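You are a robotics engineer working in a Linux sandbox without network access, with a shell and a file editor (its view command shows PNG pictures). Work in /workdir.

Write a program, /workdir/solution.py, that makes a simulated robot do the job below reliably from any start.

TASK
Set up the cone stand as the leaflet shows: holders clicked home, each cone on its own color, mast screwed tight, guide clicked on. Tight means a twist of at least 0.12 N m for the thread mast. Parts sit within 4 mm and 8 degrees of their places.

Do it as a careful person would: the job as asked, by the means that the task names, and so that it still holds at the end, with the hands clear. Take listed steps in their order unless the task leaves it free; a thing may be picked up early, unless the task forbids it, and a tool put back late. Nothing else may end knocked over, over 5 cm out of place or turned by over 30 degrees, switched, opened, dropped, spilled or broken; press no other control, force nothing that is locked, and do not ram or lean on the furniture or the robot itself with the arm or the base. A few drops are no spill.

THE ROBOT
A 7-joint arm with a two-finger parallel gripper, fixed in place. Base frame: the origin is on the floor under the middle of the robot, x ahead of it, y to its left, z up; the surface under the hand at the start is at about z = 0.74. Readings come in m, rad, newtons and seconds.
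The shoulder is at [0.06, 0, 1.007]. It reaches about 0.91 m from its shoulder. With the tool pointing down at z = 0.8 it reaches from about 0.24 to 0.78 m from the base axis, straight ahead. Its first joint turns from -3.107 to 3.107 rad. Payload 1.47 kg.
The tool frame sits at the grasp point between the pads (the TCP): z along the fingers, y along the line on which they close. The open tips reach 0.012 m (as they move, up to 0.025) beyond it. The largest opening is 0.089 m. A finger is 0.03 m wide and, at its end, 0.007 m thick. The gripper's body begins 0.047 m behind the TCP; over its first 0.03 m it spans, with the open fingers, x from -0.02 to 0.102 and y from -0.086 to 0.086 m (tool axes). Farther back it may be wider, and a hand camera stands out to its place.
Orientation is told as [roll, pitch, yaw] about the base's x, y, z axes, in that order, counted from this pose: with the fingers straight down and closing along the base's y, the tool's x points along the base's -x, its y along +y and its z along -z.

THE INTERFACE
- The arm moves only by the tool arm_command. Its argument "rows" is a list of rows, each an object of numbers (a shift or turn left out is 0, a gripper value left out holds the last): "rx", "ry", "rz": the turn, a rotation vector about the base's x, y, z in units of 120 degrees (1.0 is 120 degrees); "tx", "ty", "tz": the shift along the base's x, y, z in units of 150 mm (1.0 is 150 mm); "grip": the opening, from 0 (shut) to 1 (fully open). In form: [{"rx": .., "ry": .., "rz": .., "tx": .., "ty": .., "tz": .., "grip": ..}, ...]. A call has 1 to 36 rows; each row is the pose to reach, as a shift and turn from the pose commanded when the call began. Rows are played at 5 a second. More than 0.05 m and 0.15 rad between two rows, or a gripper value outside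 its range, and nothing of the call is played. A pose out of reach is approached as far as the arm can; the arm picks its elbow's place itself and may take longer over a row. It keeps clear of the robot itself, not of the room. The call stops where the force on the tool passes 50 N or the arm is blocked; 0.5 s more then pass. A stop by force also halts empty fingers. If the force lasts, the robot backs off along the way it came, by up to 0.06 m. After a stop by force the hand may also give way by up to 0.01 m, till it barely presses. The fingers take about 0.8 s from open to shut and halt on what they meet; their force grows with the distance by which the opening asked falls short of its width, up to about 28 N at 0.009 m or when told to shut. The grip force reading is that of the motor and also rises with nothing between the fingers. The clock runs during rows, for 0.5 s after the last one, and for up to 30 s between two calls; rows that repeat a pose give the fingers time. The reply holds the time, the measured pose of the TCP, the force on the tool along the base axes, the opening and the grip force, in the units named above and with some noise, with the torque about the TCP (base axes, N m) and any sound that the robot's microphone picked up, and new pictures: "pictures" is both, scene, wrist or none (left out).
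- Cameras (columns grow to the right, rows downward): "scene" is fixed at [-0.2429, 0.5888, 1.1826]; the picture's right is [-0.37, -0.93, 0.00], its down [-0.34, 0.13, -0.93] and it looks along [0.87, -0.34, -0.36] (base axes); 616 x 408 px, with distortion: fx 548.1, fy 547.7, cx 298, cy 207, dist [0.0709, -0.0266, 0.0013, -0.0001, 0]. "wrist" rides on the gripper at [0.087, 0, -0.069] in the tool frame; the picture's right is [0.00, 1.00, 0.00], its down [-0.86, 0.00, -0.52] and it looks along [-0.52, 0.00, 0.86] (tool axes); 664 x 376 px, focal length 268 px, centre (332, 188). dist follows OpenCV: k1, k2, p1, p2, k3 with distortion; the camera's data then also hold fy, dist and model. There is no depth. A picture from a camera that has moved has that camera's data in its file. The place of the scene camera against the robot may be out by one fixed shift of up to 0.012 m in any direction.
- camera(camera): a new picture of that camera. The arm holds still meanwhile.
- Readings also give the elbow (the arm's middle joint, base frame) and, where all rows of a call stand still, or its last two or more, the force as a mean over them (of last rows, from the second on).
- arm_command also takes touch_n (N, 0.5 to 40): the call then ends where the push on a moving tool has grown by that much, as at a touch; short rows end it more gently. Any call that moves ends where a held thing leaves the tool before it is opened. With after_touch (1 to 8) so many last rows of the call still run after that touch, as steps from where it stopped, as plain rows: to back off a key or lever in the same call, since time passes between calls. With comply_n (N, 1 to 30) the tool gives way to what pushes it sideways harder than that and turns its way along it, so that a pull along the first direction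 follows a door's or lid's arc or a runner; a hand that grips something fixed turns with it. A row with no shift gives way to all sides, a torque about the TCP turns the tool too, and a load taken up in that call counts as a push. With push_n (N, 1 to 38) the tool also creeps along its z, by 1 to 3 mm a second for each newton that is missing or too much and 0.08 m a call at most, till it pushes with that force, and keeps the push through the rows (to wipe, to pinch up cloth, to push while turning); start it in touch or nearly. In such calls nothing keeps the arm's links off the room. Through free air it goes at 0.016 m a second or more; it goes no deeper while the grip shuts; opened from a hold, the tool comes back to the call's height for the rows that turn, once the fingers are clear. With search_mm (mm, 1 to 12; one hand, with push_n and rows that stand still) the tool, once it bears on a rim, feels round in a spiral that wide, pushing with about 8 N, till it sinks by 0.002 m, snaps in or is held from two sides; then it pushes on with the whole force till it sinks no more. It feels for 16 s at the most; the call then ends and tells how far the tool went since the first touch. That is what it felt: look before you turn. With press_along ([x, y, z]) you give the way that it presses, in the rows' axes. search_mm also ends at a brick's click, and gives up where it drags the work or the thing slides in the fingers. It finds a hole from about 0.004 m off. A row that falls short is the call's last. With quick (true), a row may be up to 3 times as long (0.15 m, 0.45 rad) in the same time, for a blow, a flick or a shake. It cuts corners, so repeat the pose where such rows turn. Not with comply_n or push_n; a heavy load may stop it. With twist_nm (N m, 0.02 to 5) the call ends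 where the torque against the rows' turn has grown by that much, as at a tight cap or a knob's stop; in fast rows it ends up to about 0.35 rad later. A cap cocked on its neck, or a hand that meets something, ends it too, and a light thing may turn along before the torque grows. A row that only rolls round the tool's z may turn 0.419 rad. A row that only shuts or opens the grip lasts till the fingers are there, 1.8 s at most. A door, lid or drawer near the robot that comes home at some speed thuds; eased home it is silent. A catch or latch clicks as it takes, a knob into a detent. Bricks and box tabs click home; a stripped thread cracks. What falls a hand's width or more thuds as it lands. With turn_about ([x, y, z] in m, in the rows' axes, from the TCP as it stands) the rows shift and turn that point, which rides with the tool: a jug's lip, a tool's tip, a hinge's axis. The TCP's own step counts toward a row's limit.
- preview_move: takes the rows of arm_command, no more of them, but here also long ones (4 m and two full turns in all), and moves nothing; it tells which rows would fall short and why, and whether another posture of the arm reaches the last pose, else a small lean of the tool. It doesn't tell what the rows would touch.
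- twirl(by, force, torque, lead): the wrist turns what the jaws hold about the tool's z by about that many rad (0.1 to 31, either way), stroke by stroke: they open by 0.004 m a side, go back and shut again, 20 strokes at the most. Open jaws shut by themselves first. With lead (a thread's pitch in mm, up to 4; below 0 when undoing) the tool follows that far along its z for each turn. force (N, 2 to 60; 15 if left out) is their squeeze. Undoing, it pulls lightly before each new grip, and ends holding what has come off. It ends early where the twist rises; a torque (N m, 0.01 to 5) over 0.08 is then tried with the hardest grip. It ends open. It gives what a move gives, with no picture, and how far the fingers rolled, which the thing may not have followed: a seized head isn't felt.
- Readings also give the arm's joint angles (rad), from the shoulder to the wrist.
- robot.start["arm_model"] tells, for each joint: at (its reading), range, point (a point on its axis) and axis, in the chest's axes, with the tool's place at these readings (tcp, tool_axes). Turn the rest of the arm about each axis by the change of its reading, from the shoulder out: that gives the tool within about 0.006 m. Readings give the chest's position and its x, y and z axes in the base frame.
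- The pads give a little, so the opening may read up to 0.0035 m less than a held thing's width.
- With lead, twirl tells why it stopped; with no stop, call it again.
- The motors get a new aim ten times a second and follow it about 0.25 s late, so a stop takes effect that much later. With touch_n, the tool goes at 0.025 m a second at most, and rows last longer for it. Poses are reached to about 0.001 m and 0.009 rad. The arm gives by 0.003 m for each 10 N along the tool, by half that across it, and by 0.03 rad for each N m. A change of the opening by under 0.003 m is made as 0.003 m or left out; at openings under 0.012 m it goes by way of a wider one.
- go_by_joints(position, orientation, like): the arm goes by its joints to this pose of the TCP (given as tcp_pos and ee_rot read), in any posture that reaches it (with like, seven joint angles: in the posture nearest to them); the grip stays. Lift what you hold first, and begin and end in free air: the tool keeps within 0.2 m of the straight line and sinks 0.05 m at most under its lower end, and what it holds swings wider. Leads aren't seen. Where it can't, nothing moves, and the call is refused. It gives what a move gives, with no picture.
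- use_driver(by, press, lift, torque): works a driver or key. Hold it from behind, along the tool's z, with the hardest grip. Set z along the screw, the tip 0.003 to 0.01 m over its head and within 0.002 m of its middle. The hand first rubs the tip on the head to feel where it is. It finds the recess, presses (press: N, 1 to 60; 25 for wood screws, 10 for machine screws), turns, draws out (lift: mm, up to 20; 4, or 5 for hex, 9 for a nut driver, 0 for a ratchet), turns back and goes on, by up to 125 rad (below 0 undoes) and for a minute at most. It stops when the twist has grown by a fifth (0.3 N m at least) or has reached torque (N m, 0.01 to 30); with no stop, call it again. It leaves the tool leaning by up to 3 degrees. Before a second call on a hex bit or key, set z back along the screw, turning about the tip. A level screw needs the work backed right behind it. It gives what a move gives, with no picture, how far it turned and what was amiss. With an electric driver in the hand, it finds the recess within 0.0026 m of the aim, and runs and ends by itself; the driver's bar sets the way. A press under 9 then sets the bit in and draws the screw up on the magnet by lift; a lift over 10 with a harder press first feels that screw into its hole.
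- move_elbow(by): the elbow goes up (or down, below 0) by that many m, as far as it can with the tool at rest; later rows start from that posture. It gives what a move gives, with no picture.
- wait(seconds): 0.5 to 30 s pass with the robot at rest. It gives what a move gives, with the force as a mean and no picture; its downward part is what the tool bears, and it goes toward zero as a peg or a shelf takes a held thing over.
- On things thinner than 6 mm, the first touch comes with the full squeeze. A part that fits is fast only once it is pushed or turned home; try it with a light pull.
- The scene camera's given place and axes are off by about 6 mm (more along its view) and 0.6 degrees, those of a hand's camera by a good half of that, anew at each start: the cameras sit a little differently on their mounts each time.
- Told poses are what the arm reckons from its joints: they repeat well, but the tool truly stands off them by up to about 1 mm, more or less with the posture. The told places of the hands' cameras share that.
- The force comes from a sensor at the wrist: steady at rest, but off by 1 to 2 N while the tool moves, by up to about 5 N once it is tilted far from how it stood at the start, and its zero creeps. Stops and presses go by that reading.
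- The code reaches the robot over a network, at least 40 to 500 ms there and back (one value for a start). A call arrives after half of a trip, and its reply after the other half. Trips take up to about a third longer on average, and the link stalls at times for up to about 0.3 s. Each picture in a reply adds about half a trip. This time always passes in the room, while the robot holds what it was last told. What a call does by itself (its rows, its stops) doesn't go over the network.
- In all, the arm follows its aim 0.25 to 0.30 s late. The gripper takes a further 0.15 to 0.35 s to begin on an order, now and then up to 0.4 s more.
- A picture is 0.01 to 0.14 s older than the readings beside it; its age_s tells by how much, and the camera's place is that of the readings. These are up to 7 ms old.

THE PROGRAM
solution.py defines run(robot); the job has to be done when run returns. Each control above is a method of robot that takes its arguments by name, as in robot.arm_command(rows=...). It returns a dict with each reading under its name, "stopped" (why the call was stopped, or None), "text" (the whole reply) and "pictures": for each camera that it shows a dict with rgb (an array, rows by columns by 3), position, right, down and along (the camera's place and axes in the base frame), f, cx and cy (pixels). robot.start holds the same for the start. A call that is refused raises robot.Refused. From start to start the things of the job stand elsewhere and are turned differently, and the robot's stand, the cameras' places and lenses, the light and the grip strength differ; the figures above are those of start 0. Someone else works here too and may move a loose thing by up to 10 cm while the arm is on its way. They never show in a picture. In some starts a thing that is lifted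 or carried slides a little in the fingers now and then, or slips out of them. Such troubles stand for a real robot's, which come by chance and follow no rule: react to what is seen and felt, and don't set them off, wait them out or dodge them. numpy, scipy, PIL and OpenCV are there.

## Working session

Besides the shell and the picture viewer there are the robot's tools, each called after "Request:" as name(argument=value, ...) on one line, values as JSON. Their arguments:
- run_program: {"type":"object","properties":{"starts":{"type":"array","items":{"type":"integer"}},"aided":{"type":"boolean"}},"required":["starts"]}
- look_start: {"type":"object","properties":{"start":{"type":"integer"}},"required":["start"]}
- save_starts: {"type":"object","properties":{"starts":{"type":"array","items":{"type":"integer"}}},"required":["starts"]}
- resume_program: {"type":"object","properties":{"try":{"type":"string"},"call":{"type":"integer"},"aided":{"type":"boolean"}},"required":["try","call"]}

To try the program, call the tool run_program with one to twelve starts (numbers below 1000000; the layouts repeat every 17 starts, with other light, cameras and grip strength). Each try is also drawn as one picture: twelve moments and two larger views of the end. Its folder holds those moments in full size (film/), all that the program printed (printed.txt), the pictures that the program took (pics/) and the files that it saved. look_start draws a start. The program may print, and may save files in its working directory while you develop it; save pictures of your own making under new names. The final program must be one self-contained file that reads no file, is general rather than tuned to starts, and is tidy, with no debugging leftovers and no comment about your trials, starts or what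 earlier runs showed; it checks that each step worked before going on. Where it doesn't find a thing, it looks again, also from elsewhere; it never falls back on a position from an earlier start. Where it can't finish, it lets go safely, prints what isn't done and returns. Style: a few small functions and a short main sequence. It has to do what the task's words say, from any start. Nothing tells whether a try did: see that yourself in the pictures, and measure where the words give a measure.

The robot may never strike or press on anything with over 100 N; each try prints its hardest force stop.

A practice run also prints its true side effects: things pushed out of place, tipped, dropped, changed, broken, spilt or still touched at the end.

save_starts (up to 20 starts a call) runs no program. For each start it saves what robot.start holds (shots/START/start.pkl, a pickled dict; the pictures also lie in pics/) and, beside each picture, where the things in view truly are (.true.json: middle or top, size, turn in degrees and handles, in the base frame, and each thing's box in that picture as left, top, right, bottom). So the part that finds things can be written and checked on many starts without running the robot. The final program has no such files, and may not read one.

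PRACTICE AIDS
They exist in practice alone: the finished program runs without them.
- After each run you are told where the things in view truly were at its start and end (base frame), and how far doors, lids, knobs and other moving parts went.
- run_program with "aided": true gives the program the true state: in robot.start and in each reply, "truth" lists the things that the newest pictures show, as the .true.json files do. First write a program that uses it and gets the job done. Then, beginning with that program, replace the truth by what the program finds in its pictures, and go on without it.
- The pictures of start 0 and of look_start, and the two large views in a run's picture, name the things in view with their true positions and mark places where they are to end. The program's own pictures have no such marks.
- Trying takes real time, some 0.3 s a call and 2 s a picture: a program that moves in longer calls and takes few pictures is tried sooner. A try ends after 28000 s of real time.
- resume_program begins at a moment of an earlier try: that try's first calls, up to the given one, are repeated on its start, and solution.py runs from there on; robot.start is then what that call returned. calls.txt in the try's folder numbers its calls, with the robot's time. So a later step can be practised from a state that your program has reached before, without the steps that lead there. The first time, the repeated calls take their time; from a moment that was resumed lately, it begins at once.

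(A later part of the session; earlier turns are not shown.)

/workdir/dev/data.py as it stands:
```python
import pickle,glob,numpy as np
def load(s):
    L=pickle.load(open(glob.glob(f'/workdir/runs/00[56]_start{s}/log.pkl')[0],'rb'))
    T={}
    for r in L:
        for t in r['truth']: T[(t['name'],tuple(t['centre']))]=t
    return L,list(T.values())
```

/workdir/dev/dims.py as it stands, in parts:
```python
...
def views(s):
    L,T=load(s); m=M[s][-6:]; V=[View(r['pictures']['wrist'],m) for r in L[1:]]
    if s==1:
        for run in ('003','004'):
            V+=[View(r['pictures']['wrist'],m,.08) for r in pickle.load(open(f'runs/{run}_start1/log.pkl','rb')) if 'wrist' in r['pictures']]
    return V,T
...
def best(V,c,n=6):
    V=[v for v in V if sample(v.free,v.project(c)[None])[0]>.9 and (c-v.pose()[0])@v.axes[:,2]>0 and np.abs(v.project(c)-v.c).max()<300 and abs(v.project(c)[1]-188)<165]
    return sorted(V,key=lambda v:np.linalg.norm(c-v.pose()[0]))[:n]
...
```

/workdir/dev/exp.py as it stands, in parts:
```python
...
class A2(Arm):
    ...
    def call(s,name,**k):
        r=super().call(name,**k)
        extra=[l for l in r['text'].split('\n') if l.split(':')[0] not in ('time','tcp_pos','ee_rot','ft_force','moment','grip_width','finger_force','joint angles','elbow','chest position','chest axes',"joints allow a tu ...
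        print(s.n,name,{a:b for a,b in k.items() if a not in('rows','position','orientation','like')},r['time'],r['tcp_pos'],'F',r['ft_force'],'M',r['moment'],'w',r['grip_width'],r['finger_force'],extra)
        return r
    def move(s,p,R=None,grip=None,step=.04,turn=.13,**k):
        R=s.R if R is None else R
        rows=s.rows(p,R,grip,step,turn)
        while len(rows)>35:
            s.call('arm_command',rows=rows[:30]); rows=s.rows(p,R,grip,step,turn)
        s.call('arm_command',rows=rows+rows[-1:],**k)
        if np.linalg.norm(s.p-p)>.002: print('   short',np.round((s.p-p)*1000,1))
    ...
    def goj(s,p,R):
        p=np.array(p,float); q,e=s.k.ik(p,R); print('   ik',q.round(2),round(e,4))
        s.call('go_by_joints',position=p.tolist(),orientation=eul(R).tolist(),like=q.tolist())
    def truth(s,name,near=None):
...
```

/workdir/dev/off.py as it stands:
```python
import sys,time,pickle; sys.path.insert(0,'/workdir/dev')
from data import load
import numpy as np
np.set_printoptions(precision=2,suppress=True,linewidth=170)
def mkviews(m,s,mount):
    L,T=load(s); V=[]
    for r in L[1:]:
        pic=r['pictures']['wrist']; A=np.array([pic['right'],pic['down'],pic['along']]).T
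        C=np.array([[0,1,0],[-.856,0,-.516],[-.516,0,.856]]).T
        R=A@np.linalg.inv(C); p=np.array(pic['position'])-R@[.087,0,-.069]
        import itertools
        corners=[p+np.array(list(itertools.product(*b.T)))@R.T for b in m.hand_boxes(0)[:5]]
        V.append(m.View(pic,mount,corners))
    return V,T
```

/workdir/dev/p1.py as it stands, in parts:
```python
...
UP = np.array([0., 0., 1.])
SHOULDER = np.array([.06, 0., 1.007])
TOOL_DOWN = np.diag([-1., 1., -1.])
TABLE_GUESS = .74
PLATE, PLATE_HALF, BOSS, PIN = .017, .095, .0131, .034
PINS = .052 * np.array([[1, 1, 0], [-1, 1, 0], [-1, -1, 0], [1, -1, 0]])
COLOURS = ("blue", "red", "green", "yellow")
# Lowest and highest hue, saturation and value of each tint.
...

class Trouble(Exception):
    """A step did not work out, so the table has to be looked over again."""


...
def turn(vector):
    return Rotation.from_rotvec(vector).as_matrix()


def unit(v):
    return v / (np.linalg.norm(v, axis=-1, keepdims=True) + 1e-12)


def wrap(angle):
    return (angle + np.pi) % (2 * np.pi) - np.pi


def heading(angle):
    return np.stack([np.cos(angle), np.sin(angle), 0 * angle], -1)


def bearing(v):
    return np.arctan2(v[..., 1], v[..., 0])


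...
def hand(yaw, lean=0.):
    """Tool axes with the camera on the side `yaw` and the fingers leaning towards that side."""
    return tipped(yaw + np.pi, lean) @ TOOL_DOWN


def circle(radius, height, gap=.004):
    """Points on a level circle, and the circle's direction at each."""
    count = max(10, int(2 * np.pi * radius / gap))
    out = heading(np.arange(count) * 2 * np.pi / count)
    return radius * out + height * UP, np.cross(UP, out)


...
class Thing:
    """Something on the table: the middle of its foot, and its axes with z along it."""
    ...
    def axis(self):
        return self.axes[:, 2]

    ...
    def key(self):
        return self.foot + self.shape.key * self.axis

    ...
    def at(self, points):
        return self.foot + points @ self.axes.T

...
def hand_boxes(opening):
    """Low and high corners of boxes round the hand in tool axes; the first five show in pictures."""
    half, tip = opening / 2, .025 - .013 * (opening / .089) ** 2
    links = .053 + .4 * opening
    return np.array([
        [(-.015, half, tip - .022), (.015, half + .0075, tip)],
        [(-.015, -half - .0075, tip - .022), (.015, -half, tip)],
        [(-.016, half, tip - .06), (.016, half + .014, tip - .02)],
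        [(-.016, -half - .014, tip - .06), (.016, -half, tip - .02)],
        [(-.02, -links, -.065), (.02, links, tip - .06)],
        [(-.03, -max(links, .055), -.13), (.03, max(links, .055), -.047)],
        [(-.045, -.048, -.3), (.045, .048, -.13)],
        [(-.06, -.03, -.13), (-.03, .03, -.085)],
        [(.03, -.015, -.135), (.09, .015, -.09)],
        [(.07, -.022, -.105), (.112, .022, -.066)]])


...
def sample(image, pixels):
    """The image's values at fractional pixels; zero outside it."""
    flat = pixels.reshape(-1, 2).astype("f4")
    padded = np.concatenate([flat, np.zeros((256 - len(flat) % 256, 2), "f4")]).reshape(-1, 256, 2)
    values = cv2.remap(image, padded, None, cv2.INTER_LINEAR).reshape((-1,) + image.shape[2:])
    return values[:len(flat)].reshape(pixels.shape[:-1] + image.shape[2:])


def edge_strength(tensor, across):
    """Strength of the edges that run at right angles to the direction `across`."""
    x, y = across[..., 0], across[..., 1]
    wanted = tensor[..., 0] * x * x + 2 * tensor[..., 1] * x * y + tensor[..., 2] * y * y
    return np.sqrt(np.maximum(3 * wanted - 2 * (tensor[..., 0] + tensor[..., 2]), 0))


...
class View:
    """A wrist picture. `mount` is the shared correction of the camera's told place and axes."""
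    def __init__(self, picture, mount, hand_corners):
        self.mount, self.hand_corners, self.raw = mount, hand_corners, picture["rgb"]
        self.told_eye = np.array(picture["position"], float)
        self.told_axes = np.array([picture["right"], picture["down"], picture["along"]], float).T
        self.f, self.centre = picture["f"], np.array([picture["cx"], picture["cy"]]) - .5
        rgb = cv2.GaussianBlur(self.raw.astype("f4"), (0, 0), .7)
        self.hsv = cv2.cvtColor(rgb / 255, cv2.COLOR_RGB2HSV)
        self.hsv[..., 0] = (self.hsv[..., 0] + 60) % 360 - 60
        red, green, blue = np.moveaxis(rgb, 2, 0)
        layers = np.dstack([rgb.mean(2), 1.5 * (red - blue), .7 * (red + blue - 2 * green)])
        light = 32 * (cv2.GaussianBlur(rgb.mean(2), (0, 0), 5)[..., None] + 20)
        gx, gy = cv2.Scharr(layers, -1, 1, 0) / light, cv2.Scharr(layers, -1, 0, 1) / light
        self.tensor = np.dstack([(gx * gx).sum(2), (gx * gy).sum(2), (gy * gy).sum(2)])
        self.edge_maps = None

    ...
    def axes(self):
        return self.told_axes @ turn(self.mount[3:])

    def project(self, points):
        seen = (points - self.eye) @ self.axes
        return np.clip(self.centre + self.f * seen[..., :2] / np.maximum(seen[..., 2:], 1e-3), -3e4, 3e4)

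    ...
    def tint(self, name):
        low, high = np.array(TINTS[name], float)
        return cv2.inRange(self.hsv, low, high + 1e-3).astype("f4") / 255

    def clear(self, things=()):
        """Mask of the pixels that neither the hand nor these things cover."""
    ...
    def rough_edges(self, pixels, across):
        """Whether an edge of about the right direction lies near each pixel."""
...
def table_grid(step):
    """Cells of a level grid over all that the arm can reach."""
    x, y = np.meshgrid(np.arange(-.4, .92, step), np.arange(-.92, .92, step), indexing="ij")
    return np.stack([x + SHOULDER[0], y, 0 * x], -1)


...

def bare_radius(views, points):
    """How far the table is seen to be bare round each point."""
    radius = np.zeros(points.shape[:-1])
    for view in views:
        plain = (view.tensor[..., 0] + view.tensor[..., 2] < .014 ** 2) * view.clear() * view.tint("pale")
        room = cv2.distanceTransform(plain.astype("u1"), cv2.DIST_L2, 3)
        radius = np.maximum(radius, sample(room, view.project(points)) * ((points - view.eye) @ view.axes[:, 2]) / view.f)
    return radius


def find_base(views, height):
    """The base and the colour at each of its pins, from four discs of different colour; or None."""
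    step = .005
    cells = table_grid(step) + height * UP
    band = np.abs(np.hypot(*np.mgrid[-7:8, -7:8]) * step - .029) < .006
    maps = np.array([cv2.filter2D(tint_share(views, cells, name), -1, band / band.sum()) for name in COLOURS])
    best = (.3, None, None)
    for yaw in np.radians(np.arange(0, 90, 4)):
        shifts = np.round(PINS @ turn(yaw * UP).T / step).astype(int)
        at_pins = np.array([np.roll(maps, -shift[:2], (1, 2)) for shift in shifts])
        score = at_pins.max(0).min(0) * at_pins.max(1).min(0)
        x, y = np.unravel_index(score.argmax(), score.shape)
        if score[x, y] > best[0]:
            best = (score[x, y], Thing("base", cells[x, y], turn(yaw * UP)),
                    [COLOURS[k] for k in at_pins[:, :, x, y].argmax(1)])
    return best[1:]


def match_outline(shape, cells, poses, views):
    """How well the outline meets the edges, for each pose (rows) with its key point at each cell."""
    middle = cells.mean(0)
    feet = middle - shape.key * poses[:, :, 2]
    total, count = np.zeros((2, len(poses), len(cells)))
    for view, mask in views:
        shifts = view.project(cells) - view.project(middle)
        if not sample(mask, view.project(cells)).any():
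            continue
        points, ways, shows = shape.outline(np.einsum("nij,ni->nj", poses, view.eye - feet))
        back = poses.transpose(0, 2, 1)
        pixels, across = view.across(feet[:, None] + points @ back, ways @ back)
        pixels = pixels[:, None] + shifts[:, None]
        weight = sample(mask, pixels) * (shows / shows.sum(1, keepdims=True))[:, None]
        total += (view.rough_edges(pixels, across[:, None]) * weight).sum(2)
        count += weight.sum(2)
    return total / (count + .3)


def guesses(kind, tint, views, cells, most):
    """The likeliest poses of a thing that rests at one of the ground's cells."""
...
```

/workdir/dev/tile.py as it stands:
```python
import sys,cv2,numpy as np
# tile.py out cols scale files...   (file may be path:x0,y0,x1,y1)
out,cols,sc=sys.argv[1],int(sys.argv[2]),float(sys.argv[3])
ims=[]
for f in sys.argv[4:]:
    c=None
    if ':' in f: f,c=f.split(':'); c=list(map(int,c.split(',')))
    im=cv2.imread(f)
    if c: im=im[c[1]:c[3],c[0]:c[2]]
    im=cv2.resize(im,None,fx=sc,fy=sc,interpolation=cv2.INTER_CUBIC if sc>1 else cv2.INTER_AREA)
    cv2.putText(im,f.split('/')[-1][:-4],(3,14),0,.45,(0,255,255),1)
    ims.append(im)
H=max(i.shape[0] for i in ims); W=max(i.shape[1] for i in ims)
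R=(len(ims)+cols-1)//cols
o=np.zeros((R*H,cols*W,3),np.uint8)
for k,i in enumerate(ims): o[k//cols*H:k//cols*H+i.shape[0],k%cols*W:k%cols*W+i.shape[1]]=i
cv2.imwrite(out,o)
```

```bash
cd /workdir/dev; python3 - <<'E'
s=open('p1.py').read()
a=s.index('def bare_radius'); b=s.index('def find_base')
s=s[:a]+'''def bare_radius(views, points):
    """How far the table is seen to be bare round each point."""
    radius = np.zeros(points.shape[:-1])
    for view in views:
        tensor = edge_tensor(cv2.GaussianBlur(view.raw.astype("f4"), (0, 0), 1.6))
        slope = np.sqrt(tensor[..., 0] + tensor[..., 2])
        plain = (slope < max(.009, 5 * np.percentile(slope, 25))) * view.clear() * view.tint("pale")
        room = cv2.distanceTransform(plain.astype("u1"), cv2.DIST_L2, 3)
        depth = (points - view.eye) @ view.axes[:, 2]
        radius = np.maximum(radius, sample(room, view.project(points)) * depth / view.f)
    return radius


'''+s[b:]
a=s.index('        red, green, blue = np.moveaxis(rgb'); b=s.index('        self.edge_maps = None')
s=s[:a]+'        self.tensor = edge_tensor(rgb)\n'+s[b:]
s=s.replace('''def edge_strength(''','''def edge_tensor(rgb):
    """Products of the gradients of brightness and colour, relative to the local light."""
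    red, green, blue = np.moveaxis(rgb, 2, 0)
    layers = np.dstack([rgb.mean(2), 1.5 * (red - blue), .7 * (red + blue - 2 * green)])
    light = 32 * (cv2.GaussianBlur(rgb.mean(2), (0, 0), 5)[..., None] + 20)
    gx, gy = cv2.Scharr(layers, -1, 1, 0) / light, cv2.Scharr(layers, -1, 0, 1) / light
    return np.dstack([(gx * gx).sum(2), (gx * gy).sum(2), (gy * gy).sum(2)])


def edge_strength(''')
s=s.replace('''def match_outline(''','''def matched_points(views):
    """Points in space at which features of two views meet."""
    sift, features, points = cv2.SIFT_create(contrastThreshold=.02), [], [np.zeros((0, 3))]
    for view in views:
        marks, looks = sift.detectAndCompute(cv2.cvtColor(view.raw, cv2.COLOR_RGB2GRAY), view.clear().astype("u1"))
        if len(marks) > 1:
            rays = np.c_[(cv2.KeyPoint_convert(marks) - view.centre) / view.f, np.ones(len(marks))]
            features.append((view.eye, unit(rays @ view.axes.T), looks))
    for (eye, rays, looks), (eye2, rays2, looks2) in itertools.combinations(features, 2):
        pairs = np.array([(best.queryIdx, best.trainIdx) for best, second in cv2.BFMatcher().knnMatch(looks, looks2, k=2)
                          if best.distance < .8 * second.distance], int).reshape(-1, 2)
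        first, second = rays[pairs[:, 0]], rays2[pairs[:, 1]]
        normal = np.cross(first, second)
        spread = (normal * normal).sum(1)
        depth = (np.cross(eye2 - eye, second) * normal).sum(1) / (spread + 1e-9)
        meet = (np.abs(unit(normal) @ (eye2 - eye)) < .002) & (depth > .05) & (spread > .02)
        points.append((eye + depth[:, None] * first)[meet])
    return np.concatenate(points)


def find_leaflet(views, height):
    """Points all over the leaflet, which is the steep printed plane on the table; or None."""
    points = matched_points(views)
    points = points[np.abs(points[:, 2] - height - .15) < .135]
    if len(points) < 20:
        return None
    trios = points[np.random.default_rng(0).integers(len(points), size=(1500, 3))]
    normals = unit(np.cross(trios[:, 1] - trios[:, 0], trios[:, 2] - trios[:, 0]))
    on_plane = np.abs(normals @ points.T - (normals * trios[:, 0]).sum(1)[:, None]) < .003
    on_plane &= (np.abs(np.abs(normals[:, 2:]) - .5) < .2)
    points = points[on_plane[on_plane.sum(1).argmax()]]
    if len(points) < 20:
        return None
    middle = np.median(points, 0)
    normal = np.linalg.svd(points - points.mean(0), full_matrices=False)[2][2]
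    along = unit(np.cross(normal, UP))
    rising = np.cross(along, normal) / np.cross(along, normal)[2]
    middle += (height - middle[2]) * rising - ((middle - points.mean(0)) @ normal) * normal
    low, high = np.percentile((points - middle) @ along, [3, 97])
    shifts = np.arange(min(high - LEAFLET[0] / 2, (low + high) / 2), max(low + LEAFLET[0] / 2, (low + high) / 2) + .004, .003)
    sides = middle + np.add.outer(shifts, [-LEAFLET[0] / 2, LEAFLET[0] / 2])[..., None, None] * along + np.arange(.01, .2, .005)[:, None] * rising
    evidence = 0
    for view in views:
        pixels, across = view.across(sides, rising)
        evidence += (view.rough_edges(pixels, across) * sample(view.clear(), pixels)).sum((1, 2))
    middle += shifts[evidence.argmax()] * along
    return middle + np.linspace(-.52, .52, 25)[:, None, None] * LEAFLET[0] * along + np.linspace(0, LEAFLET[1], 19)[:, None] * rising


def match_outline(''')
s=s.replace('COLOURS = (','LEAFLET = .42, .27\nCOLOURS = (')
open('p1.py','w').write(s)
E
cat > t2.py <<'E'
from off import *
import p1 as m
from p1 import *
M=pickle.load(open('mounts.pkl','rb'))
ims=[]
for s in map(int,sys.argv[1:]):
    V,T=mkviews(m,s,M[s][-6:].copy())
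    cells=table_grid(.004)+.74*UP
    b=bare_radius(V[:6],cells); im=cv2.applyColorMap((b/.06*255).clip(0,255).astype('u1'),cv2.COLORMAP_VIRIDIS); im[(b>.03)&(b<.034)]=(0,0,255)
    P=find_leaflet(V[:6],.74)
    for p in P[:,0]: cv2.circle(im,(int((p[1]+.92)/.004),int((p[0]+.34)/.004)),1,(255,255,255),-1)
    l=min([t for t in T if t['name']=='leaflet'],key=lambda t:np.linalg.norm(t['centre']-P.mean((0,1))))
    q=(P-l['centre'])@turn([0,0,np.radians(l['yaw'])])
    print(s,q[0,0]*1000,q[-1,0]*1000,q[0,-1]*1000)
    ims.append(im[60:,130:][::-1,::-1])
cv2.imwrite('t.png',np.vstack([np.hstack(ims[i:i+4]) for i in range(0,12,4)]))
E
python3 t2.py 0 1 2 3 4 5 6 7 8 9 10 11 12 13 14 15 16
```

```text
0 [  32.75  -98.5  -132.81] [-284.25 -399.01 -132.81] [  99.38 -168.78  137.19]
1 [ 118.37  -34.51 -132.98] [  25.28 -461.28 -132.98] [ 18.91 -12.82 137.02]
2 [-217.77  -97.94 -130.61] [ 219.03  -97.14 -130.61] [-218.05   55.9   139.39]Traceback (most recent call last):
  File "/workdir/dev/t2.py", line 11, in <module>
    for p in P[:,0]: cv2.circle(im,(int((p[1]+.92)/.004),int((p[0]+.34)/.004)),1,(255,255,255),-1)
             ~^^^^^
TypeError: 'NoneType' object is not subscriptable
```

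View /workdir/dev/t.png

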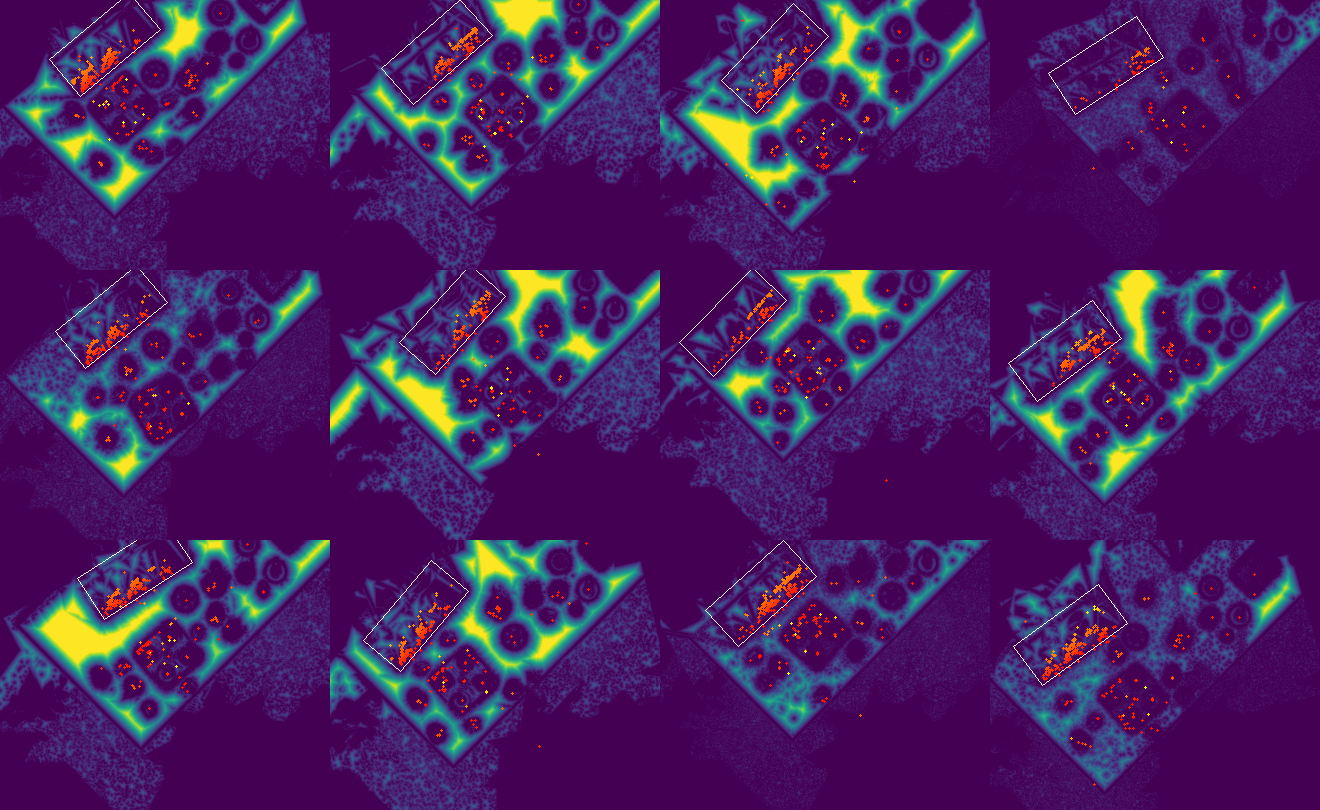

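```bash
cd /workdir/dev; python3 - <<'E'
s=open('p1.py').read()
a=s.index('def find_leaflet'); b=s.index('def match_outline')
s=s[:a]+'''def find_leaflet(views, height):
    """Points all over the leaflet, which is the printed plane that leans back; or None."""
    width, tall, slant = LEAFLET
    points = matched_points(views)
    points = points[np.abs(points[:, 2] - height - tall / 2) < tall / 2 - .012]
    points = points[np.unique(np.round(points / .008), axis=0, return_index=True)[1]]
    if len(points) < 12:
        return None
    backs = heading(np.radians(np.arange(360)))
    depths = backs @ points.T - slant * (points[:, 2] - height)
    votes = np.array([np.exp(-((row[:, None] - row) / .004) ** 2).sum(1) for row in depths])
    way, best = np.unravel_index(votes.argmax(), votes.shape)
    if votes.max() < 10:
        return None
    along, rising = np.cross(UP, backs[way]), UP + slant * backs[way]
    foot = depths[way, best] * backs[way] + height * UP
    printed = np.percentile(points[np.abs(depths[way] - depths[way, best]) < .004] @ along, [8, 92])
    slack = max(width - np.ptp(printed), .01) / 2
    middles = foot + (printed.mean() + np.arange(-slack, slack, .002))[:, None] * along
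    sides = np.concatenate([end * along + np.arange(.01, .2, .005)[:, None] * rising for end in (-width / 2, width / 2)])
    evidence = 0
    for view in views:
        pixels, across = view.across(middles[:, None] + sides, rising)
        evidence += (view.rough_edges(pixels, across) * sample(view.clear(), pixels)).sum(1)
    face = np.linspace(-.52, .52, 25)[:, None, None] * width * along + np.linspace(0, tall, 19)[:, None] * rising
    return middles[evidence.argmax()] + face


'''+s[b:]
s=s.replace('LEAFLET = .42, .27','LEAFLET = .42, .27, .577')
open('p1.py','w').write(s)
E
python3 t2.py 0 1 2 3 4 5 6 7 8 9 10 11 12 13 14 15 16
```

```text
0 [ 218.47 -101.41 -133.  ] [-218.33 -101.41 -133.  ] [218.47  54.38 137.  ]
1 [ 216.94  -93.11 -133.  ] [-218.8  -123.58 -133.  ] [206.07  62.3  137.  ]
2 [ 220.8   -99.76 -133.  ] [-216.    -99.76 -133.  ] [220.8   56.03 137.  ]Traceback (most recent call last):
  File "/workdir/dev/t2.py", line 11, in <module>
    for p in P[:,0]: cv2.circle(im,(int((p[1]+.92)/.004),int((p[0]+.34)/.004)),1,(255,255,255),-1)
             ~^^^^^
TypeError: 'NoneType' object is not subscriptable
```

```bash
cd /workdir/dev; cat > p2.py <<'E'


# ---------------------------------------------------------------- the arm

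class Arm:
    """The arm, its hand and wrist camera, and the thing that the hand holds."""

    def __init__(self, robot):
        self.robot, self.mount, self.held, self.pose = robot, np.zeros(6), None, None
        self.read(robot.start)

    @property
    def pos(self):
        return self.pose[0]

    @property
    def axes(self):
        return self.pose[1]

    def read(self, reply):
        pose = np.array(reply["tcp_pos"]), Rotation.from_euler("xyz", reply["ee_rot"]).as_matrix() @ TOOL_DOWN
        if self.held:
            moved = carried(self.held, self.pose, pose)
            self.held.foot, self.held.axes = moved.foot, moved.axes
        self.reply, self.pose, self.opening = reply, pose, reply["grip_width"]

    def call(self, control, **arguments):
        try:
            self.read(getattr(self.robot, control)(**arguments))
        except self.robot.Refused as refusal:
            raise Trouble(f"a move was refused: {refusal}") from None
        if self.held and (self.opening < GRIPS[self.held.kind].narrowest or "left" in (self.reply["stopped"] or "")):
            lost, self.held = self.held, None
            raise Trouble(f"the {lost} is no longer in the hand")
        return self.reply

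    def rows(self, poses):
        values = [np.r_[(pos - self.pos) / .15, Rotation.from_matrix(axes @ self.axes.T).as_rotvec() / np.radians(120)]
                  for pos, axes in poses]
        return [dict(zip(("tx", "ty", "tz", "rx", "ry", "rz"), row.tolist())) for row in values]

    def can_follow(self, poses):
        picked = [poses[k] for k in np.unique(np.linspace(0, len(poses) - 1, 24).astype(int))]
        return "fall short" not in self.robot.preview_move(rows=self.rows(picked))["text"]

    def follow(self, poses):
        """Goes through closely spaced poses in free air."""
        for first in range(0, len(poses), 25):
            part = poses[first:first + 25]
            self.call("arm_command", rows=self.rows(part + part[-1:] * 2))
            if self.reply["stopped"] or np.linalg.norm(self.pos - part[-1][0]) > .012:
                raise Trouble(f"the arm did not arrive ({self.reply['stopped']})")

    def move(self, pos, axes=None):
        self.follow(line(self.pose, (pos, self.axes if axes is None else axes), .015))

    def lift(self, height):
        self.move(in_reach(self.pos + height * UP, self.axes))

    def feel(self, pos, force, stride=.004):
        """Goes straight towards `pos`; tells whether a touch ended the move."""
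        poses = line(self.pose, (pos, self.axes), max(stride, np.linalg.norm(pos - self.pos) / 33))
        return bool(self.call("arm_command", rows=self.rows(poses + poses[-1:]), touch_n=force)["stopped"])

    def grip(self, opening):
        self.call("arm_command", rows=[{"grip": min(opening / .089, 1.)}] * 2)

    def jump(self, pos, axes):
        """Goes by the joints, high over the table, into the plain posture with the elbow up."""
        angles = Rotation.from_matrix(axes @ TOOL_DOWN.T).as_euler("xyz")
        self.call("go_by_joints", position=pos.tolist(), orientation=angles.tolist(),
                  like=[float(bearing(pos - SHOULDER)), .2, 0, 1.7, 0, 1., 0])

    def look(self):
        picture = self.call("arm_command", rows=[{}], pictures="wrist")["pictures"]["wrist"]
        return View(picture, self.mount, self.pos + corners(hand_boxes(self.opening)[:5]) @ self.axes.T)


def carried(thing, start, end):
    """Where a thing gets to that rides with the tool from one pose to another."""
    twist = end[1] @ start[1].T
    return Thing(thing.kind, end[0] + twist @ (thing.foot - start[0]), twist @ thing.axes, thing.tint)


def corners(boxes):
    return boxes[:, list(itertools.product((0, 1), repeat=3)), [0, 1, 2]]


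def line(start, end, stride):
    """Evenly spaced poses after `start` and up to `end`."""
    shift, twist = end[0] - start[0], Rotation.from_matrix(end[1] @ start[1].T).as_rotvec()
    count = int(max(np.linalg.norm(shift) / stride, np.linalg.norm(twist) / .11)) + 1
    return [(start[0] + share * shift, turn(share * twist) @ start[1]) for share in np.arange(1, count + 1) / count]


def outward(pos):
    return heading(bearing(pos - SHOULDER))


def wrist_place(pos, axes):
    return pos - .247 * axes[:, 2] - .076 * unit(outward(pos) - (outward(pos) @ axes[:, 2]) * axes[:, 2])


def spare_reach(pos, axes):
    return .641 - np.linalg.norm(wrist_place(pos, axes) - SHOULDER)


def in_reach(pos, axes):
    """The place, drawn towards the robot as far as the arm needs."""
    for _ in range(3):
        pos = pos + min(spare_reach(pos, axes), 0) * outward(pos)
    return pos


def hand_yaw(pos, axes):
    """The camera's side, counted from straight out; the last joint cannot pass half a turn."""
    return wrap(bearing(axes[:, 1]) + np.pi / 2 - bearing(pos - SHOULDER))


def route(start, end, rise, bend):
    """Poses that go up, round the robot (bent towards it by `bend`) and down."""
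    radii, bearings, yaws, tilts = [], [], [], []
    for pos, axes in start, end:
        radii.append(np.linalg.norm((pos - SHOULDER)[:2]))
        bearings.append(bearing(pos - SHOULDER))
        yaws.append(bearings[-1] + hand_yaw(pos, axes))
        tilts.append(turn(-yaws[-1] * UP) @ axes)
    twist = Rotation.from_matrix(tilts[1] @ tilts[0].T).as_rotvec()
    height = max(start[0][2], end[0][2]) + rise
    count = int(max((np.linalg.norm((end[0] - start[0])[:2]) + 2 * abs(bend)) / .026,
                    np.hypot(np.ptp(yaws), np.linalg.norm(twist)) / .105)) + 1
    across = []
    for share in np.arange(count + 1) / count:
        radius, side, yaw = (first + share * (last - first) for first, last in (radii, bearings, yaws))
        pos = SHOULDER + (radius - bend * np.sin(np.pi * share)) * heading(side) + (height - SHOULDER[2]) * UP
        axes = turn(yaw * UP) @ turn(share * twist) @ tilts[0]
        across.append((in_reach(pos, axes), axes))
    legs = line(start, across[0], .025), [pose for pair in zip(across, across[1:]) for pose in line(*pair, .035)], line(across[-1], end, .025)
    return legs[0] + legs[0][-1:] + legs[1] + legs[1][-1:] + legs[2]


def box_gap(points, boxes):
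    outside = np.maximum(np.maximum(boxes[:, :1] - points, points - boxes[:, 1:]), 0)
    return np.sqrt((outside ** 2).sum(2).min(initial=1.))


def clearance(pose, opening, cloud, floor, held=None):
    """The least distance from the hand, the wrist and a held thing to the points and the table."""
    pos, axes = pose
    boxes, wrist = hand_boxes(opening), wrist_place(pos, axes)
    local = (cloud - pos) @ axes
    gaps = [box_gap(local[(local[:, 2] < .06) & (np.abs(local[:, :2]).max(1) < .15)], boxes),
            np.linalg.norm(cloud - wrist, axis=1).min() - .055, wrist[2] - .05 - floor,
            (corners(boxes[4:]) @ axes[2]).min() + pos[2] - floor]
    if held:
        skin = held.shape.skin
        gaps.append(box_gap((cloud - held.foot) @ held.axes, np.array([[skin.min(0), skin.max(0)]])))
    return min(gaps)


def awkwardness(pose, opening, cloud, floor, held=None):
    """A cost for working in this pose; infinite where it cannot be done."""
    spare, yaw = spare_reach(*pose), abs(hand_yaw(*pose))
    if spare < 0 or yaw > 2.85 or np.linalg.norm((wrist_place(*pose) - SHOULDER)[:2]) < .165:
        return np.inf
    gap = clearance(pose, opening, cloud, floor, held)
    if gap < .003:
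        return np.inf
    return (max(.018 - gap, 0) / .008) ** 2 + (max(.04 - spare, 0) / .03) ** 2 + .12 * yaw ** 2


def travel(arm, table, goal):
    """Takes the lowest way to a pose that keeps clear of everything known."""
    cloud, options = table.cloud(arm.held), []
    for rise, bend in ROUTES:
        poses = route(arm.pose, goal, rise, bend)
        gaps = np.array([clearance(pose, arm.opening, cloud, table.height, arm.held and carried(arm.held, arm.pose, pose))
                         for pose in [arm.pose] + poses])
        risk = np.sum(np.maximum(min(.022, max(gaps[0], gaps[-1])) - gaps, 0) ** 2) * 1e4
        if gaps.min() > min(.003, gaps[0] - 1e-4):
            options.append((risk + 4 * (rise + abs(bend)), poses))
            if options[-1][0] < 4 * (rise + abs(bend)) + .2 and arm.can_follow(poses):
                return arm.follow(poses)
    for _, poses in sorted(options, key=lambda option: option[0])[:8]:
        if arm.can_follow(poses):
            return arm.follow(poses)
    raise Trouble("no clear way was found")


# ---------------------------------------------------------------- the table

class Table:
    """What is known of the table: the base, the loose parts, the obstacles and the work done."""

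    def __init__(self):
        self.height, self.base, self.colours, self.leaflet, self.block = TABLE_GUESS, None, None, None, None
        self.loose, self.spots, self.doubtful = [], np.zeros((0, 3)), []
        self.seated, self.fast = set(), set()

    def seat(self, kind, colour=None):
        """A part as it sits when it is in its place on the base."""
        place = PINS[self.colours.index(colour)] if colour else SEATS[kind] * UP
        return Thing(kind, self.base.at(place), self.base.axes, colour if kind == "cone" else SHAPE_TINTS[kind])

    def things(self):
        return self.loose + [self.seat(*step) for step in sorted(self.seated, key=str)] + [self.block] * bool(self.block)

    def ground(self, points):
        on_base = np.abs((points - self.base.foot) @ self.base.axes)[..., :2].max(-1) < PLATE_HALF
        return self.height + PLATE * on_base

    def cloud(self, without=None):
        """Points on everything that the hand must not touch."""
        parts = [thing.at(thing.shape.skin) for thing in self.things()
                 if without is None or thing.kind != without.kind or np.linalg.norm(thing.key - without.key) > .015]
        if self.base:
            ticks = np.linspace(-PLATE_HALF, PLATE_HALF, 20)
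            parts.append(self.base.at(np.array(list(itertools.product(ticks, ticks, [0])))))
            parts += [self.base.at(circle(radius, height)[0] + middle) for middle, radius, height in
                      [(pin, .003, PIN) for pin in PINS] + [(pin, .003, PIN / 2) for pin in PINS] + [(0, .0116, BOSS)]]
        if self.leaflet is not None:
            parts.append(self.leaflet.reshape(-1, 3))
        return np.concatenate(parts + [np.zeros((1, 3))])


def survey_pose(radius, side, lean):
    return SHOULDER + radius * heading(np.float64(side)) + .053 * UP, hand(side, lean)


def rise_clear(arm, table):
    """Brings the hand up over everything, with the arm in its plain posture."""
    arm.lift(max(SAFE_HEIGHT - arm.pos[2], .001))
    if not arm.held:
        arm.jump(*survey_pose(.48, bearing(arm.pos - SHOULDER), .4))


def sight_base(arm, table):
    """Looks round until the base shows, and returns its direction."""
    ahead = bearing(arm.pos - SHOULDER)
    for swing in 0, .6, -.6, 1.2, -1.2, 1.8, -1.8:
        travel(arm, table, survey_pose(.48, np.clip(ahead + swing, -1.6, 1.6), .55))
        base, _ = find_base([arm.look()], table.height + PLATE)
        if base:
            return bearing(base.foot - SHOULDER)
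    raise Trouble("the base was not found")


def calibrate(arm, table, views):
    """Corrects the camera's mount from views of the base with the hand turned four ways."""
    side = bearing(table.base.foot - SHOULDER)
    close = []
    for yaw in -2.3, -.77, .77, 2.3:
        axes = hand(side + yaw)
        travel(arm, table, (in_reach(table.base.foot + .225 * UP, axes), axes))
        close.append(arm.look())
    shares = fit(table.base, views + close, [.01, .01, .005, 0, 0, .1], reaches=(10, 8, 6, 4, 3, 2, 2, 1.5), mount_spread=.004)
    if len(shares) < 4 or np.median(shares) < .6:
        arm.mount[:] = 0
        raise Trouble("the base could not be measured")
    table.height = table.base.foot[2] - PLATE
    return close


def quality(shares):
    return sum(shares[:3]) / (len(shares[:3]) + .3)


def find_loose(table, views, kind, tint, count, cells):
    """Adds up to `count` things of one kind to the table's loose ones."""
    known, found = table.things(), []
    for _, thing in guesses(kind, tint, views, cells, 4 + 4 * count):
        shares = fit(thing, views, [.005, .005, .001, .01, .01, .3], others=known, reaches=(3, 3, 2, 1.5, 1.5))
        found.append((quality(shares) - .15 * any(np.linalg.norm(thing.key - key) < .02 for key in table.doubtful), thing))
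    for score, thing in sorted(found, key=lambda pair: -pair[0]):
        if count and score > LEAST_QUALITY[kind] and all(
                np.linalg.norm(thing.key - other.key) > .026 for other in table.things() if other.kind != "block"):
            table.loose.append(thing)
            count -= 1
            if kind == "mast" and thing.upright:
                table.block = Thing("block", np.r_[thing.foot[:2], table.height])
    return count == 0


def survey(arm, table, shift):
    """Looks the whole table over; tells whether every part that is still needed was found."""
    rise_clear(arm, table)
    if not arm.held:
        arm.grip(0)
    side, views = sight_base(arm, table) + shift, []
    for radius, swing, lean in SURVEY:
        travel(arm, table, survey_pose(radius, side + swing, lean))
        views.append(arm.look())
    base, colours = find_base(views, table.height + PLATE)
    if base is None:
        raise Trouble("the base was not found")
    table.base, table.colours, table.loose = base, colours, [arm.held] * bool(arm.held)
    if not arm.mount.any():
        views += calibrate(arm, table, views)
    fit(base, views, [.005, .005, .0003, 0, 0, .1], others=table.things())
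    leaflet = find_leaflet(views, table.height)
    table.leaflet = table.leaflet if leaflet is None else leaflet
    cells = table_grid(.004).reshape(-1, 3)
    cells = cells[np.abs(np.linalg.norm((cells - SHOULDER)[:, :2], axis=1) - .54) < .34]
    cells[:, 2] = table.ground(cells)
    if table.leaflet is not None:
        cells = cells[Delaunay(table.leaflet[..., :2].reshape(-1, 2)).find_simplex(cells[:, :2]) < 0]
    bare = bare_radius(views, cells)
    complete = True
    for kind, tint in [("cone", colour) for colour in COLOURS] + [("mast", "dark"), ("guide", "dark"), ("holder", "pale")]:
        count = (4 if kind == "holder" else 1) - sum((thing.kind, thing.tint) == (kind, tint) for thing in table.things())
        if count > 0:
            complete &= find_loose(table, views, kind, tint, count, cells[bare < .025])
    return complete
E
cat > consts.txt <<'E'
SEATS = {"mast": .0005, "guide": .1655}
SHAPE_TINTS = {"holder": "pale", "mast": "dark", "guide": "dark"}
LEAST_QUALITY = {"cone": .55, "mast": .45, "guide": .55, "holder": .55}
SAFE_HEIGHT = 1.08
# Distance from the shoulder, angle from the base's direction and lean of the hand for each view.
SURVEY = [(.42, 0, .3), (.36, -.5, .35), (.54, -.55, .4), (.7, -.35, .45), (.66, -.1, .95), (.68, 0, .45),
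          (.66, .1, .95), (.7, .35, .45), (.54, .55, .4), (.36, .5, .35)]
ROUTES = sorted(itertools.product((0, .025, .05, .08, .11, .15, .2), (0, .06, -.05, .14)), key=lambda way: way[0] + abs(way[1]))
E
cat > build.py <<'E'
import os
d='/workdir/dev/'
s=open(d+'p1.py').read().replace('\n\nclass Trouble',open(d+'consts.txt').read()+'\n\nclass Trouble',1)+open(d+'p2.py').read()
if os.path.exists(d+'p3.py'): s+=open(d+'p3.py').read()
open(d+'sol.py','w').write(s)
E
cat > wrap.py <<'E'
"""dev wrapper: logs calls, pickles replies"""
import sys,pickle,time,numpy as np,cv2,builtins,traceback
np.set_printoptions(precision=4,suppress=True,linewidth=200)
STD=('time','tcp_pos','ee_rot','ft_force','moment','grip_width','finger_force','joint angles','elbow','chest position','chest axes',"joints allow a turn about the tool's z of")
class Rec:
    def __init__(s,robot):
        s.r=robot; s.start=robot.start; s.Refused=robot.Refused; s.n=0; s.f=open('log.pkl','wb'); s.dbg=open('dbg.txt','w',buffering=1); s.put(('start',{},robot.start)); s.truth={}
    def put(s,x):
        name,k,r=x
        if isinstance(r,dict):
            r=dict(r); r['pictures']={c:{**p,'rgb':cv2.imencode('.png',np.ascontiguousarray(p['rgb']))[1]} for c,p in r.get('pictures',{}).items()}
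        pickle.dump((name,k,r),s.f); s.f.flush()
    def log(s,*a): print(*a,file=s.dbg)
    def __getattr__(s,name):
        def f(**k):
            s.n+=1
            try: r=getattr(s.r,name)(**k)
            except s.Refused as e:
                s.log(s.n,name,'REFUSED',e); s.put((name,k,str(e))); raise
            s.put((name,k,r)); describe(s,name,k,r); return r
        return f
def describe(s,name,k,r):
    who='<'.join(x.name for x in traceback.extract_stack()[::-1] if x.filename.endswith('sol.py') and x.name not in('call','follow','run','<lambda>'))[:44]
    extra=[l[:200] for l in r['text'].split('\n') if l.split(':')[0] not in STD and 'picture' not in l[:12]]
    o={a:b for a,b in k.items() if a not in('rows','position','orientation','like')}
    if name=='preview_move':
        if 'fall short' in r['text']: s.log(s.n,'preview',r['text'][:170])
    elif 'tcp_pos' in r: s.log(s.n,who,len(k.get('rows',[])),o or '','t',r['time'],r['tcp_pos'],'F',r['ft_force'],'w',r['grip_width'],r['finger_force'],'q357',np.round(r['joint angles'],1)[[2,4,6]],*extra)
class Replay:
    class Refused(Exception): pass
    def __init__(s,d,quiet=True):
        s.L=[]; s.n=0; s.quiet=quiet
        with open(d+'/log.pkl','rb') as f:
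            while 1:
                try: s.L.append(pickle.load(f))
                except EOFError: break
        s.start=s.get(0)
    def get(s,i):
        r=s.L[i][2]
        if isinstance(r,dict): r=dict(r); r['pictures']={c:{**p,'rgb':cv2.imdecode(p['rgb'],1)} for c,p in r['pictures'].items()}
        return r
    def log(s,*a): print(*a)
    def __getattr__(s,name):
        def f(**k):
            s.n+=1
            if s.n>=len(s.L) or s.L[s.n][0]!=name: raise SystemExit(f'replay ends at {s.n}')
            r=s.get(s.n)
            if isinstance(r,str): raise s.Refused(r)
            return r
        return f
def instrument(m,rob):
    fit0=m.fit
    def fit(thing,views,*a,**k):
        f0,a0=thing.foot.copy(),thing.axis.copy(); sh=fit0(thing,views,*a,**k)
        who=sys._getframe(1).f_code.co_name
        if who not in('find_loose',): rob.log('    fit',who,thing,thing.foot,'d',((thing.foot-f0)*1000).round(1),'turn %.1f tilt %.1f'%(np.degrees(np.arccos(min(1,a0@thing.axis))),np.degrees(np.arccos(np.clip(thing.axis[2],-1,1)))),np.round(sh[:4],2))
        return sh
    m.fit=fit
    s0=m.survey
    def survey(arm,table,*a):
        t=time.process_time(); ok=s0(arm,table,*a)
        rob.log('  SURVEY',ok,'cpu %.0f'%(time.process_time()-t),'mount',arm.mount,sorted(table.seated,key=str),[(str(t),t.key.round(3).tolist(),int(np.degrees(np.arccos(np.clip(t.axis[2],-1,1))))) for t in table.loose]); return ok
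    m.survey=survey
    def pr(*a): rob.log('  PRINT',*a); builtins.print(f'[{rob.n}]',*a) if isinstance(rob,Rec) else None
    m.print=pr
E
python3 build.py; cat > /workdir/solution.py <<'E'
import os,sys; os.environ['OMP_NUM_THREADS']=os.environ['OPENBLAS_NUM_THREADS']='1'
sys.path.insert(0,'/workdir/dev')
import sol,wrap
def run(robot):
    r=wrap.Rec(robot); wrap.instrument(sol,r)
    sol.survey(sol.Arm(r),sol.Table(),0)
E
```

```text
(no output)
```

Request:
run_program(starts=[3])

```text
start 3: the program ran to its end; ended at 85 s after 49 calls; force stops 0; side effects: none; picture: runs/013_start3/film.png
truly, at the start (base frame, m): cone stand base middle [0.477, 0.14, 0.765], turned -46.0 degrees; yellow serger cone middle [0.675, -0.035, 0.787], turned -55.0 degrees; green serger cone middle [0.591, -0.072, 0.787], turned 111.0 degrees; red serger cone middle [0.337, 0.439, 0.787], turned -70.0 degrees; blue serger cone middle [0.384, 0.352, 0.787], turned 109.0 degrees; thread mast middle [0.848, 0.061, 0.835], turned -106.0 degrees; thread guide middle [0.737, 0.116, 0.754], turned -142.0 degrees; cone holder middle [0.553, 0.283, 0.755], turned 34.0 degrees; cone holder middle [0.279, 0.269, 0.755], turned -140.0 degrees; cone holder middle [0.675, 0.222, 0.755], turned 88.0 degrees; cone holder middle [0.766, -0.006, 0.755], turned -125.0 degrees; thumb nut middle [0.771, -0.205, 0.747], turned -135.0 degrees
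truly, at the end (base frame, m): cone stand base middle [0.477, 0.14, 0.765], turned -46.0 degrees; yellow serger cone middle [0.675, -0.035, 0.787], turned -55.0 degrees; green serger cone middle [0.591, -0.072, 0.787], turned 111.0 degrees; red serger cone middle [0.337, 0.439, 0.787], turned -70.0 degrees; blue serger cone middle [0.384, 0.352, 0.787], turned 109.0 degrees; thread mast middle [0.848, 0.061, 0.835], turned -106.0 degrees; thread guide middle [0.737, 0.116, 0.754], turned -142.0 degrees; cone holder middle [0.553, 0.283, 0.755], turned 34.0 degrees; cone holder middle [0.279, 0.269, 0.755], turned -140.0 degrees; cone holder middle [0.675, 0.222, 0.755], turned 88.0 degrees; cone holder middle [0.766, -0.006, 0.755], turned -125.0 degrees; leaflet middle [0.718, 0.456, 0.873], turned -57.0 degrees; mast block middle [0.848, 0.061, 0.76], turned -16.0 degrees
```

```bash
cd /workdir; cut -c1-700 runs/013_start3/dbg.txt | awk 'NR<8 || NR>26'; python3 dev/tile.py dev/t.png 3 .66 $(ls runs/013_start3/pics/*wrist.png | tail -n +2 | head -12)
```

```text
1 move<lift<rise_clear<survey 7  t 2.1 [0.4598, -0.0514, 1.0807] F [0.0, -0.1, 0.0] w 0.0889 0.1 q357 [1.  0.7 2.4] mean force: [-0.24, 0.04, 0.24]
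2 jump<rise_clear<survey 0  t 5.6 [0.5364, -0.0614, 1.0594] F [0.7, -0.6, 0.1] w 0.0889 0.0 q357 [ 0.  0. -0.]
3 grip<survey 2  t 7.5 [0.5361, -0.0615, 1.0603] F [0.9, -0.6, 0.0] w 0.0 21.3 q357 [ 0.  0. -0.] mean force: [0.8, -0.68, 0.05]
5 travel<sight_base<survey 8  t 10.0 [0.5356, -0.0612, 1.0596] F [1.0, -0.9, 0.2] w 0.0 20.2 q357 [ 0.  0. -0.] mean force: [1.08, -0.99, 0.19]
6 look<sight_base<survey 1 {'pictures': 'wrist'} t 10.9 [0.5356, -0.0613, 1.0595] F [1.0, -1.0, 0.3] w 0.0 20.5 q357 [ 0.  0. -0.] mean force: [1.06, -0.99, 0.18]
8 travel<survey 15  t 15.1 [0.458, 0.1341, 1.0601] F [0.6, -0.5, -0.2] w 0.0 20.7 q357 [ 0.2  0.1 -0.1] mean force: [0.45, -0.31, -0.23]
9 look<survey 1 {'pictures': 'wrist'} t 16.0 [0.458, 0.1341, 1.0601] F [0.7, -0.5, -0.2] w 0.0 20.4 q357 [ 0.2  0.1 -0.1] mean force: [0.59, -0.5, -0.24]
39 travel<calibrate<survey 11  t 66.0 [0.4747, 0.1393, 0.9813] F [-0.1, 0.2, 0.0] w 0.0 20.9 q357 [0.6 0.1 2.2] mean force: [0.17, 0.24, -0.32]
40 look<calibrate<survey 1 {'pictures': 'wrist'} t 67.0 [0.4748, 0.1394, 0.9816] F [0.1, 0.2, -0.1] w 0.0 21.1 q357 [0.6 0.1 2.2] mean force: [-0.02, 0.24, -0.09]
42 travel<calibrate<survey 21  t 72.2 [0.4752, 0.1405, 0.9822] F [0.1, 0.2, -0.1] w 0.0 20.5 q357 [0.5 0.1 0.7] mean force: [-0.04, 0.19, -0.06]
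43 look<calibrate<survey 1 {'pictures': 'wrist'} t 73.1 [0.4752, 0.1405, 0.9822] F [-0.1, 0.1, 0.0] w 0.0 20.5 q357 [0.5 0.1 0.7] mean force: [-0.04, 0.14, -0.08]
45 travel<calibrate<survey 21  t 78.3 [0.4752, 0.1394, 0.9825] F [0.0, 0.3, 0.3] w 0.0 21.5 q357 [ 0.4  0.1 -0.8] mean force: [0.05, 0.28, 0.13]
46 look<calibrate<survey 1 {'pictures': 'wrist'} t 79.2 [0.4752, 0.1394, 0.9825] F [0.0, 0.2, 0.2] w 0.0 20.7 q357 [ 0.4  0.1 -0.8] mean force: [0.02, 0.26, 0.15]
48 travel<calibrate<survey 21  t 84.4 [0.4749, 0.1401, 0.9818] F [0.0, 0.2, 0.1] w 0.0 20.1 q357 [ 0.3  0.  -2.3] mean force: [-0.11, 0.14, 0.14]
49 look<calibrate<survey 1 {'pictures': 'wrist'} t 85.3 [0.4749, 0.1401, 0.9818] F [-0.1, 0.1, 0.0] w 0.0 21.0 q357 [ 0.3  0.  -2.3] mean force: [-0.11, 0.11, 0.14]
    fit calibrate base [0.4752 0.1404 0.7567] d [ 0.2  0.4 -0.3] turn 0.0 tilt 0.0 [0.99 0.99 0.99 0.99]
    fit survey base [0.4752 0.1404 0.7568] d [0. 0. 0.] turn 0.0 tilt 0.0 [0.99 0.99 0.99 0.99]
  SURVEY True cpu 26 mount [ 0.0002 -0.0006  0.0027  0.0014 -0.0024  0.0017] [] [('blue cone', [0.383, 0.352, 0.775], 0), ('red cone', [0.336, 0.439, 0.775], 0), ('green cone', [0.589, -0.071, 0.774], 0), ('yellow cone', [0.673, -0.035, 0.774], 0), ('mast', [0.847, 0.061, 0.88], 0), ('guide', [0.736, 0.116, 0.759], 0), ('holder', [0.674, 0.219, 0.754], 99), ('holder', [0.549, 0.281, 0.755], 99), ('holder', [0.766, -0.003, 0.754], 99), ('holder', [0.28, 0.271, 0.756], 99)]
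```

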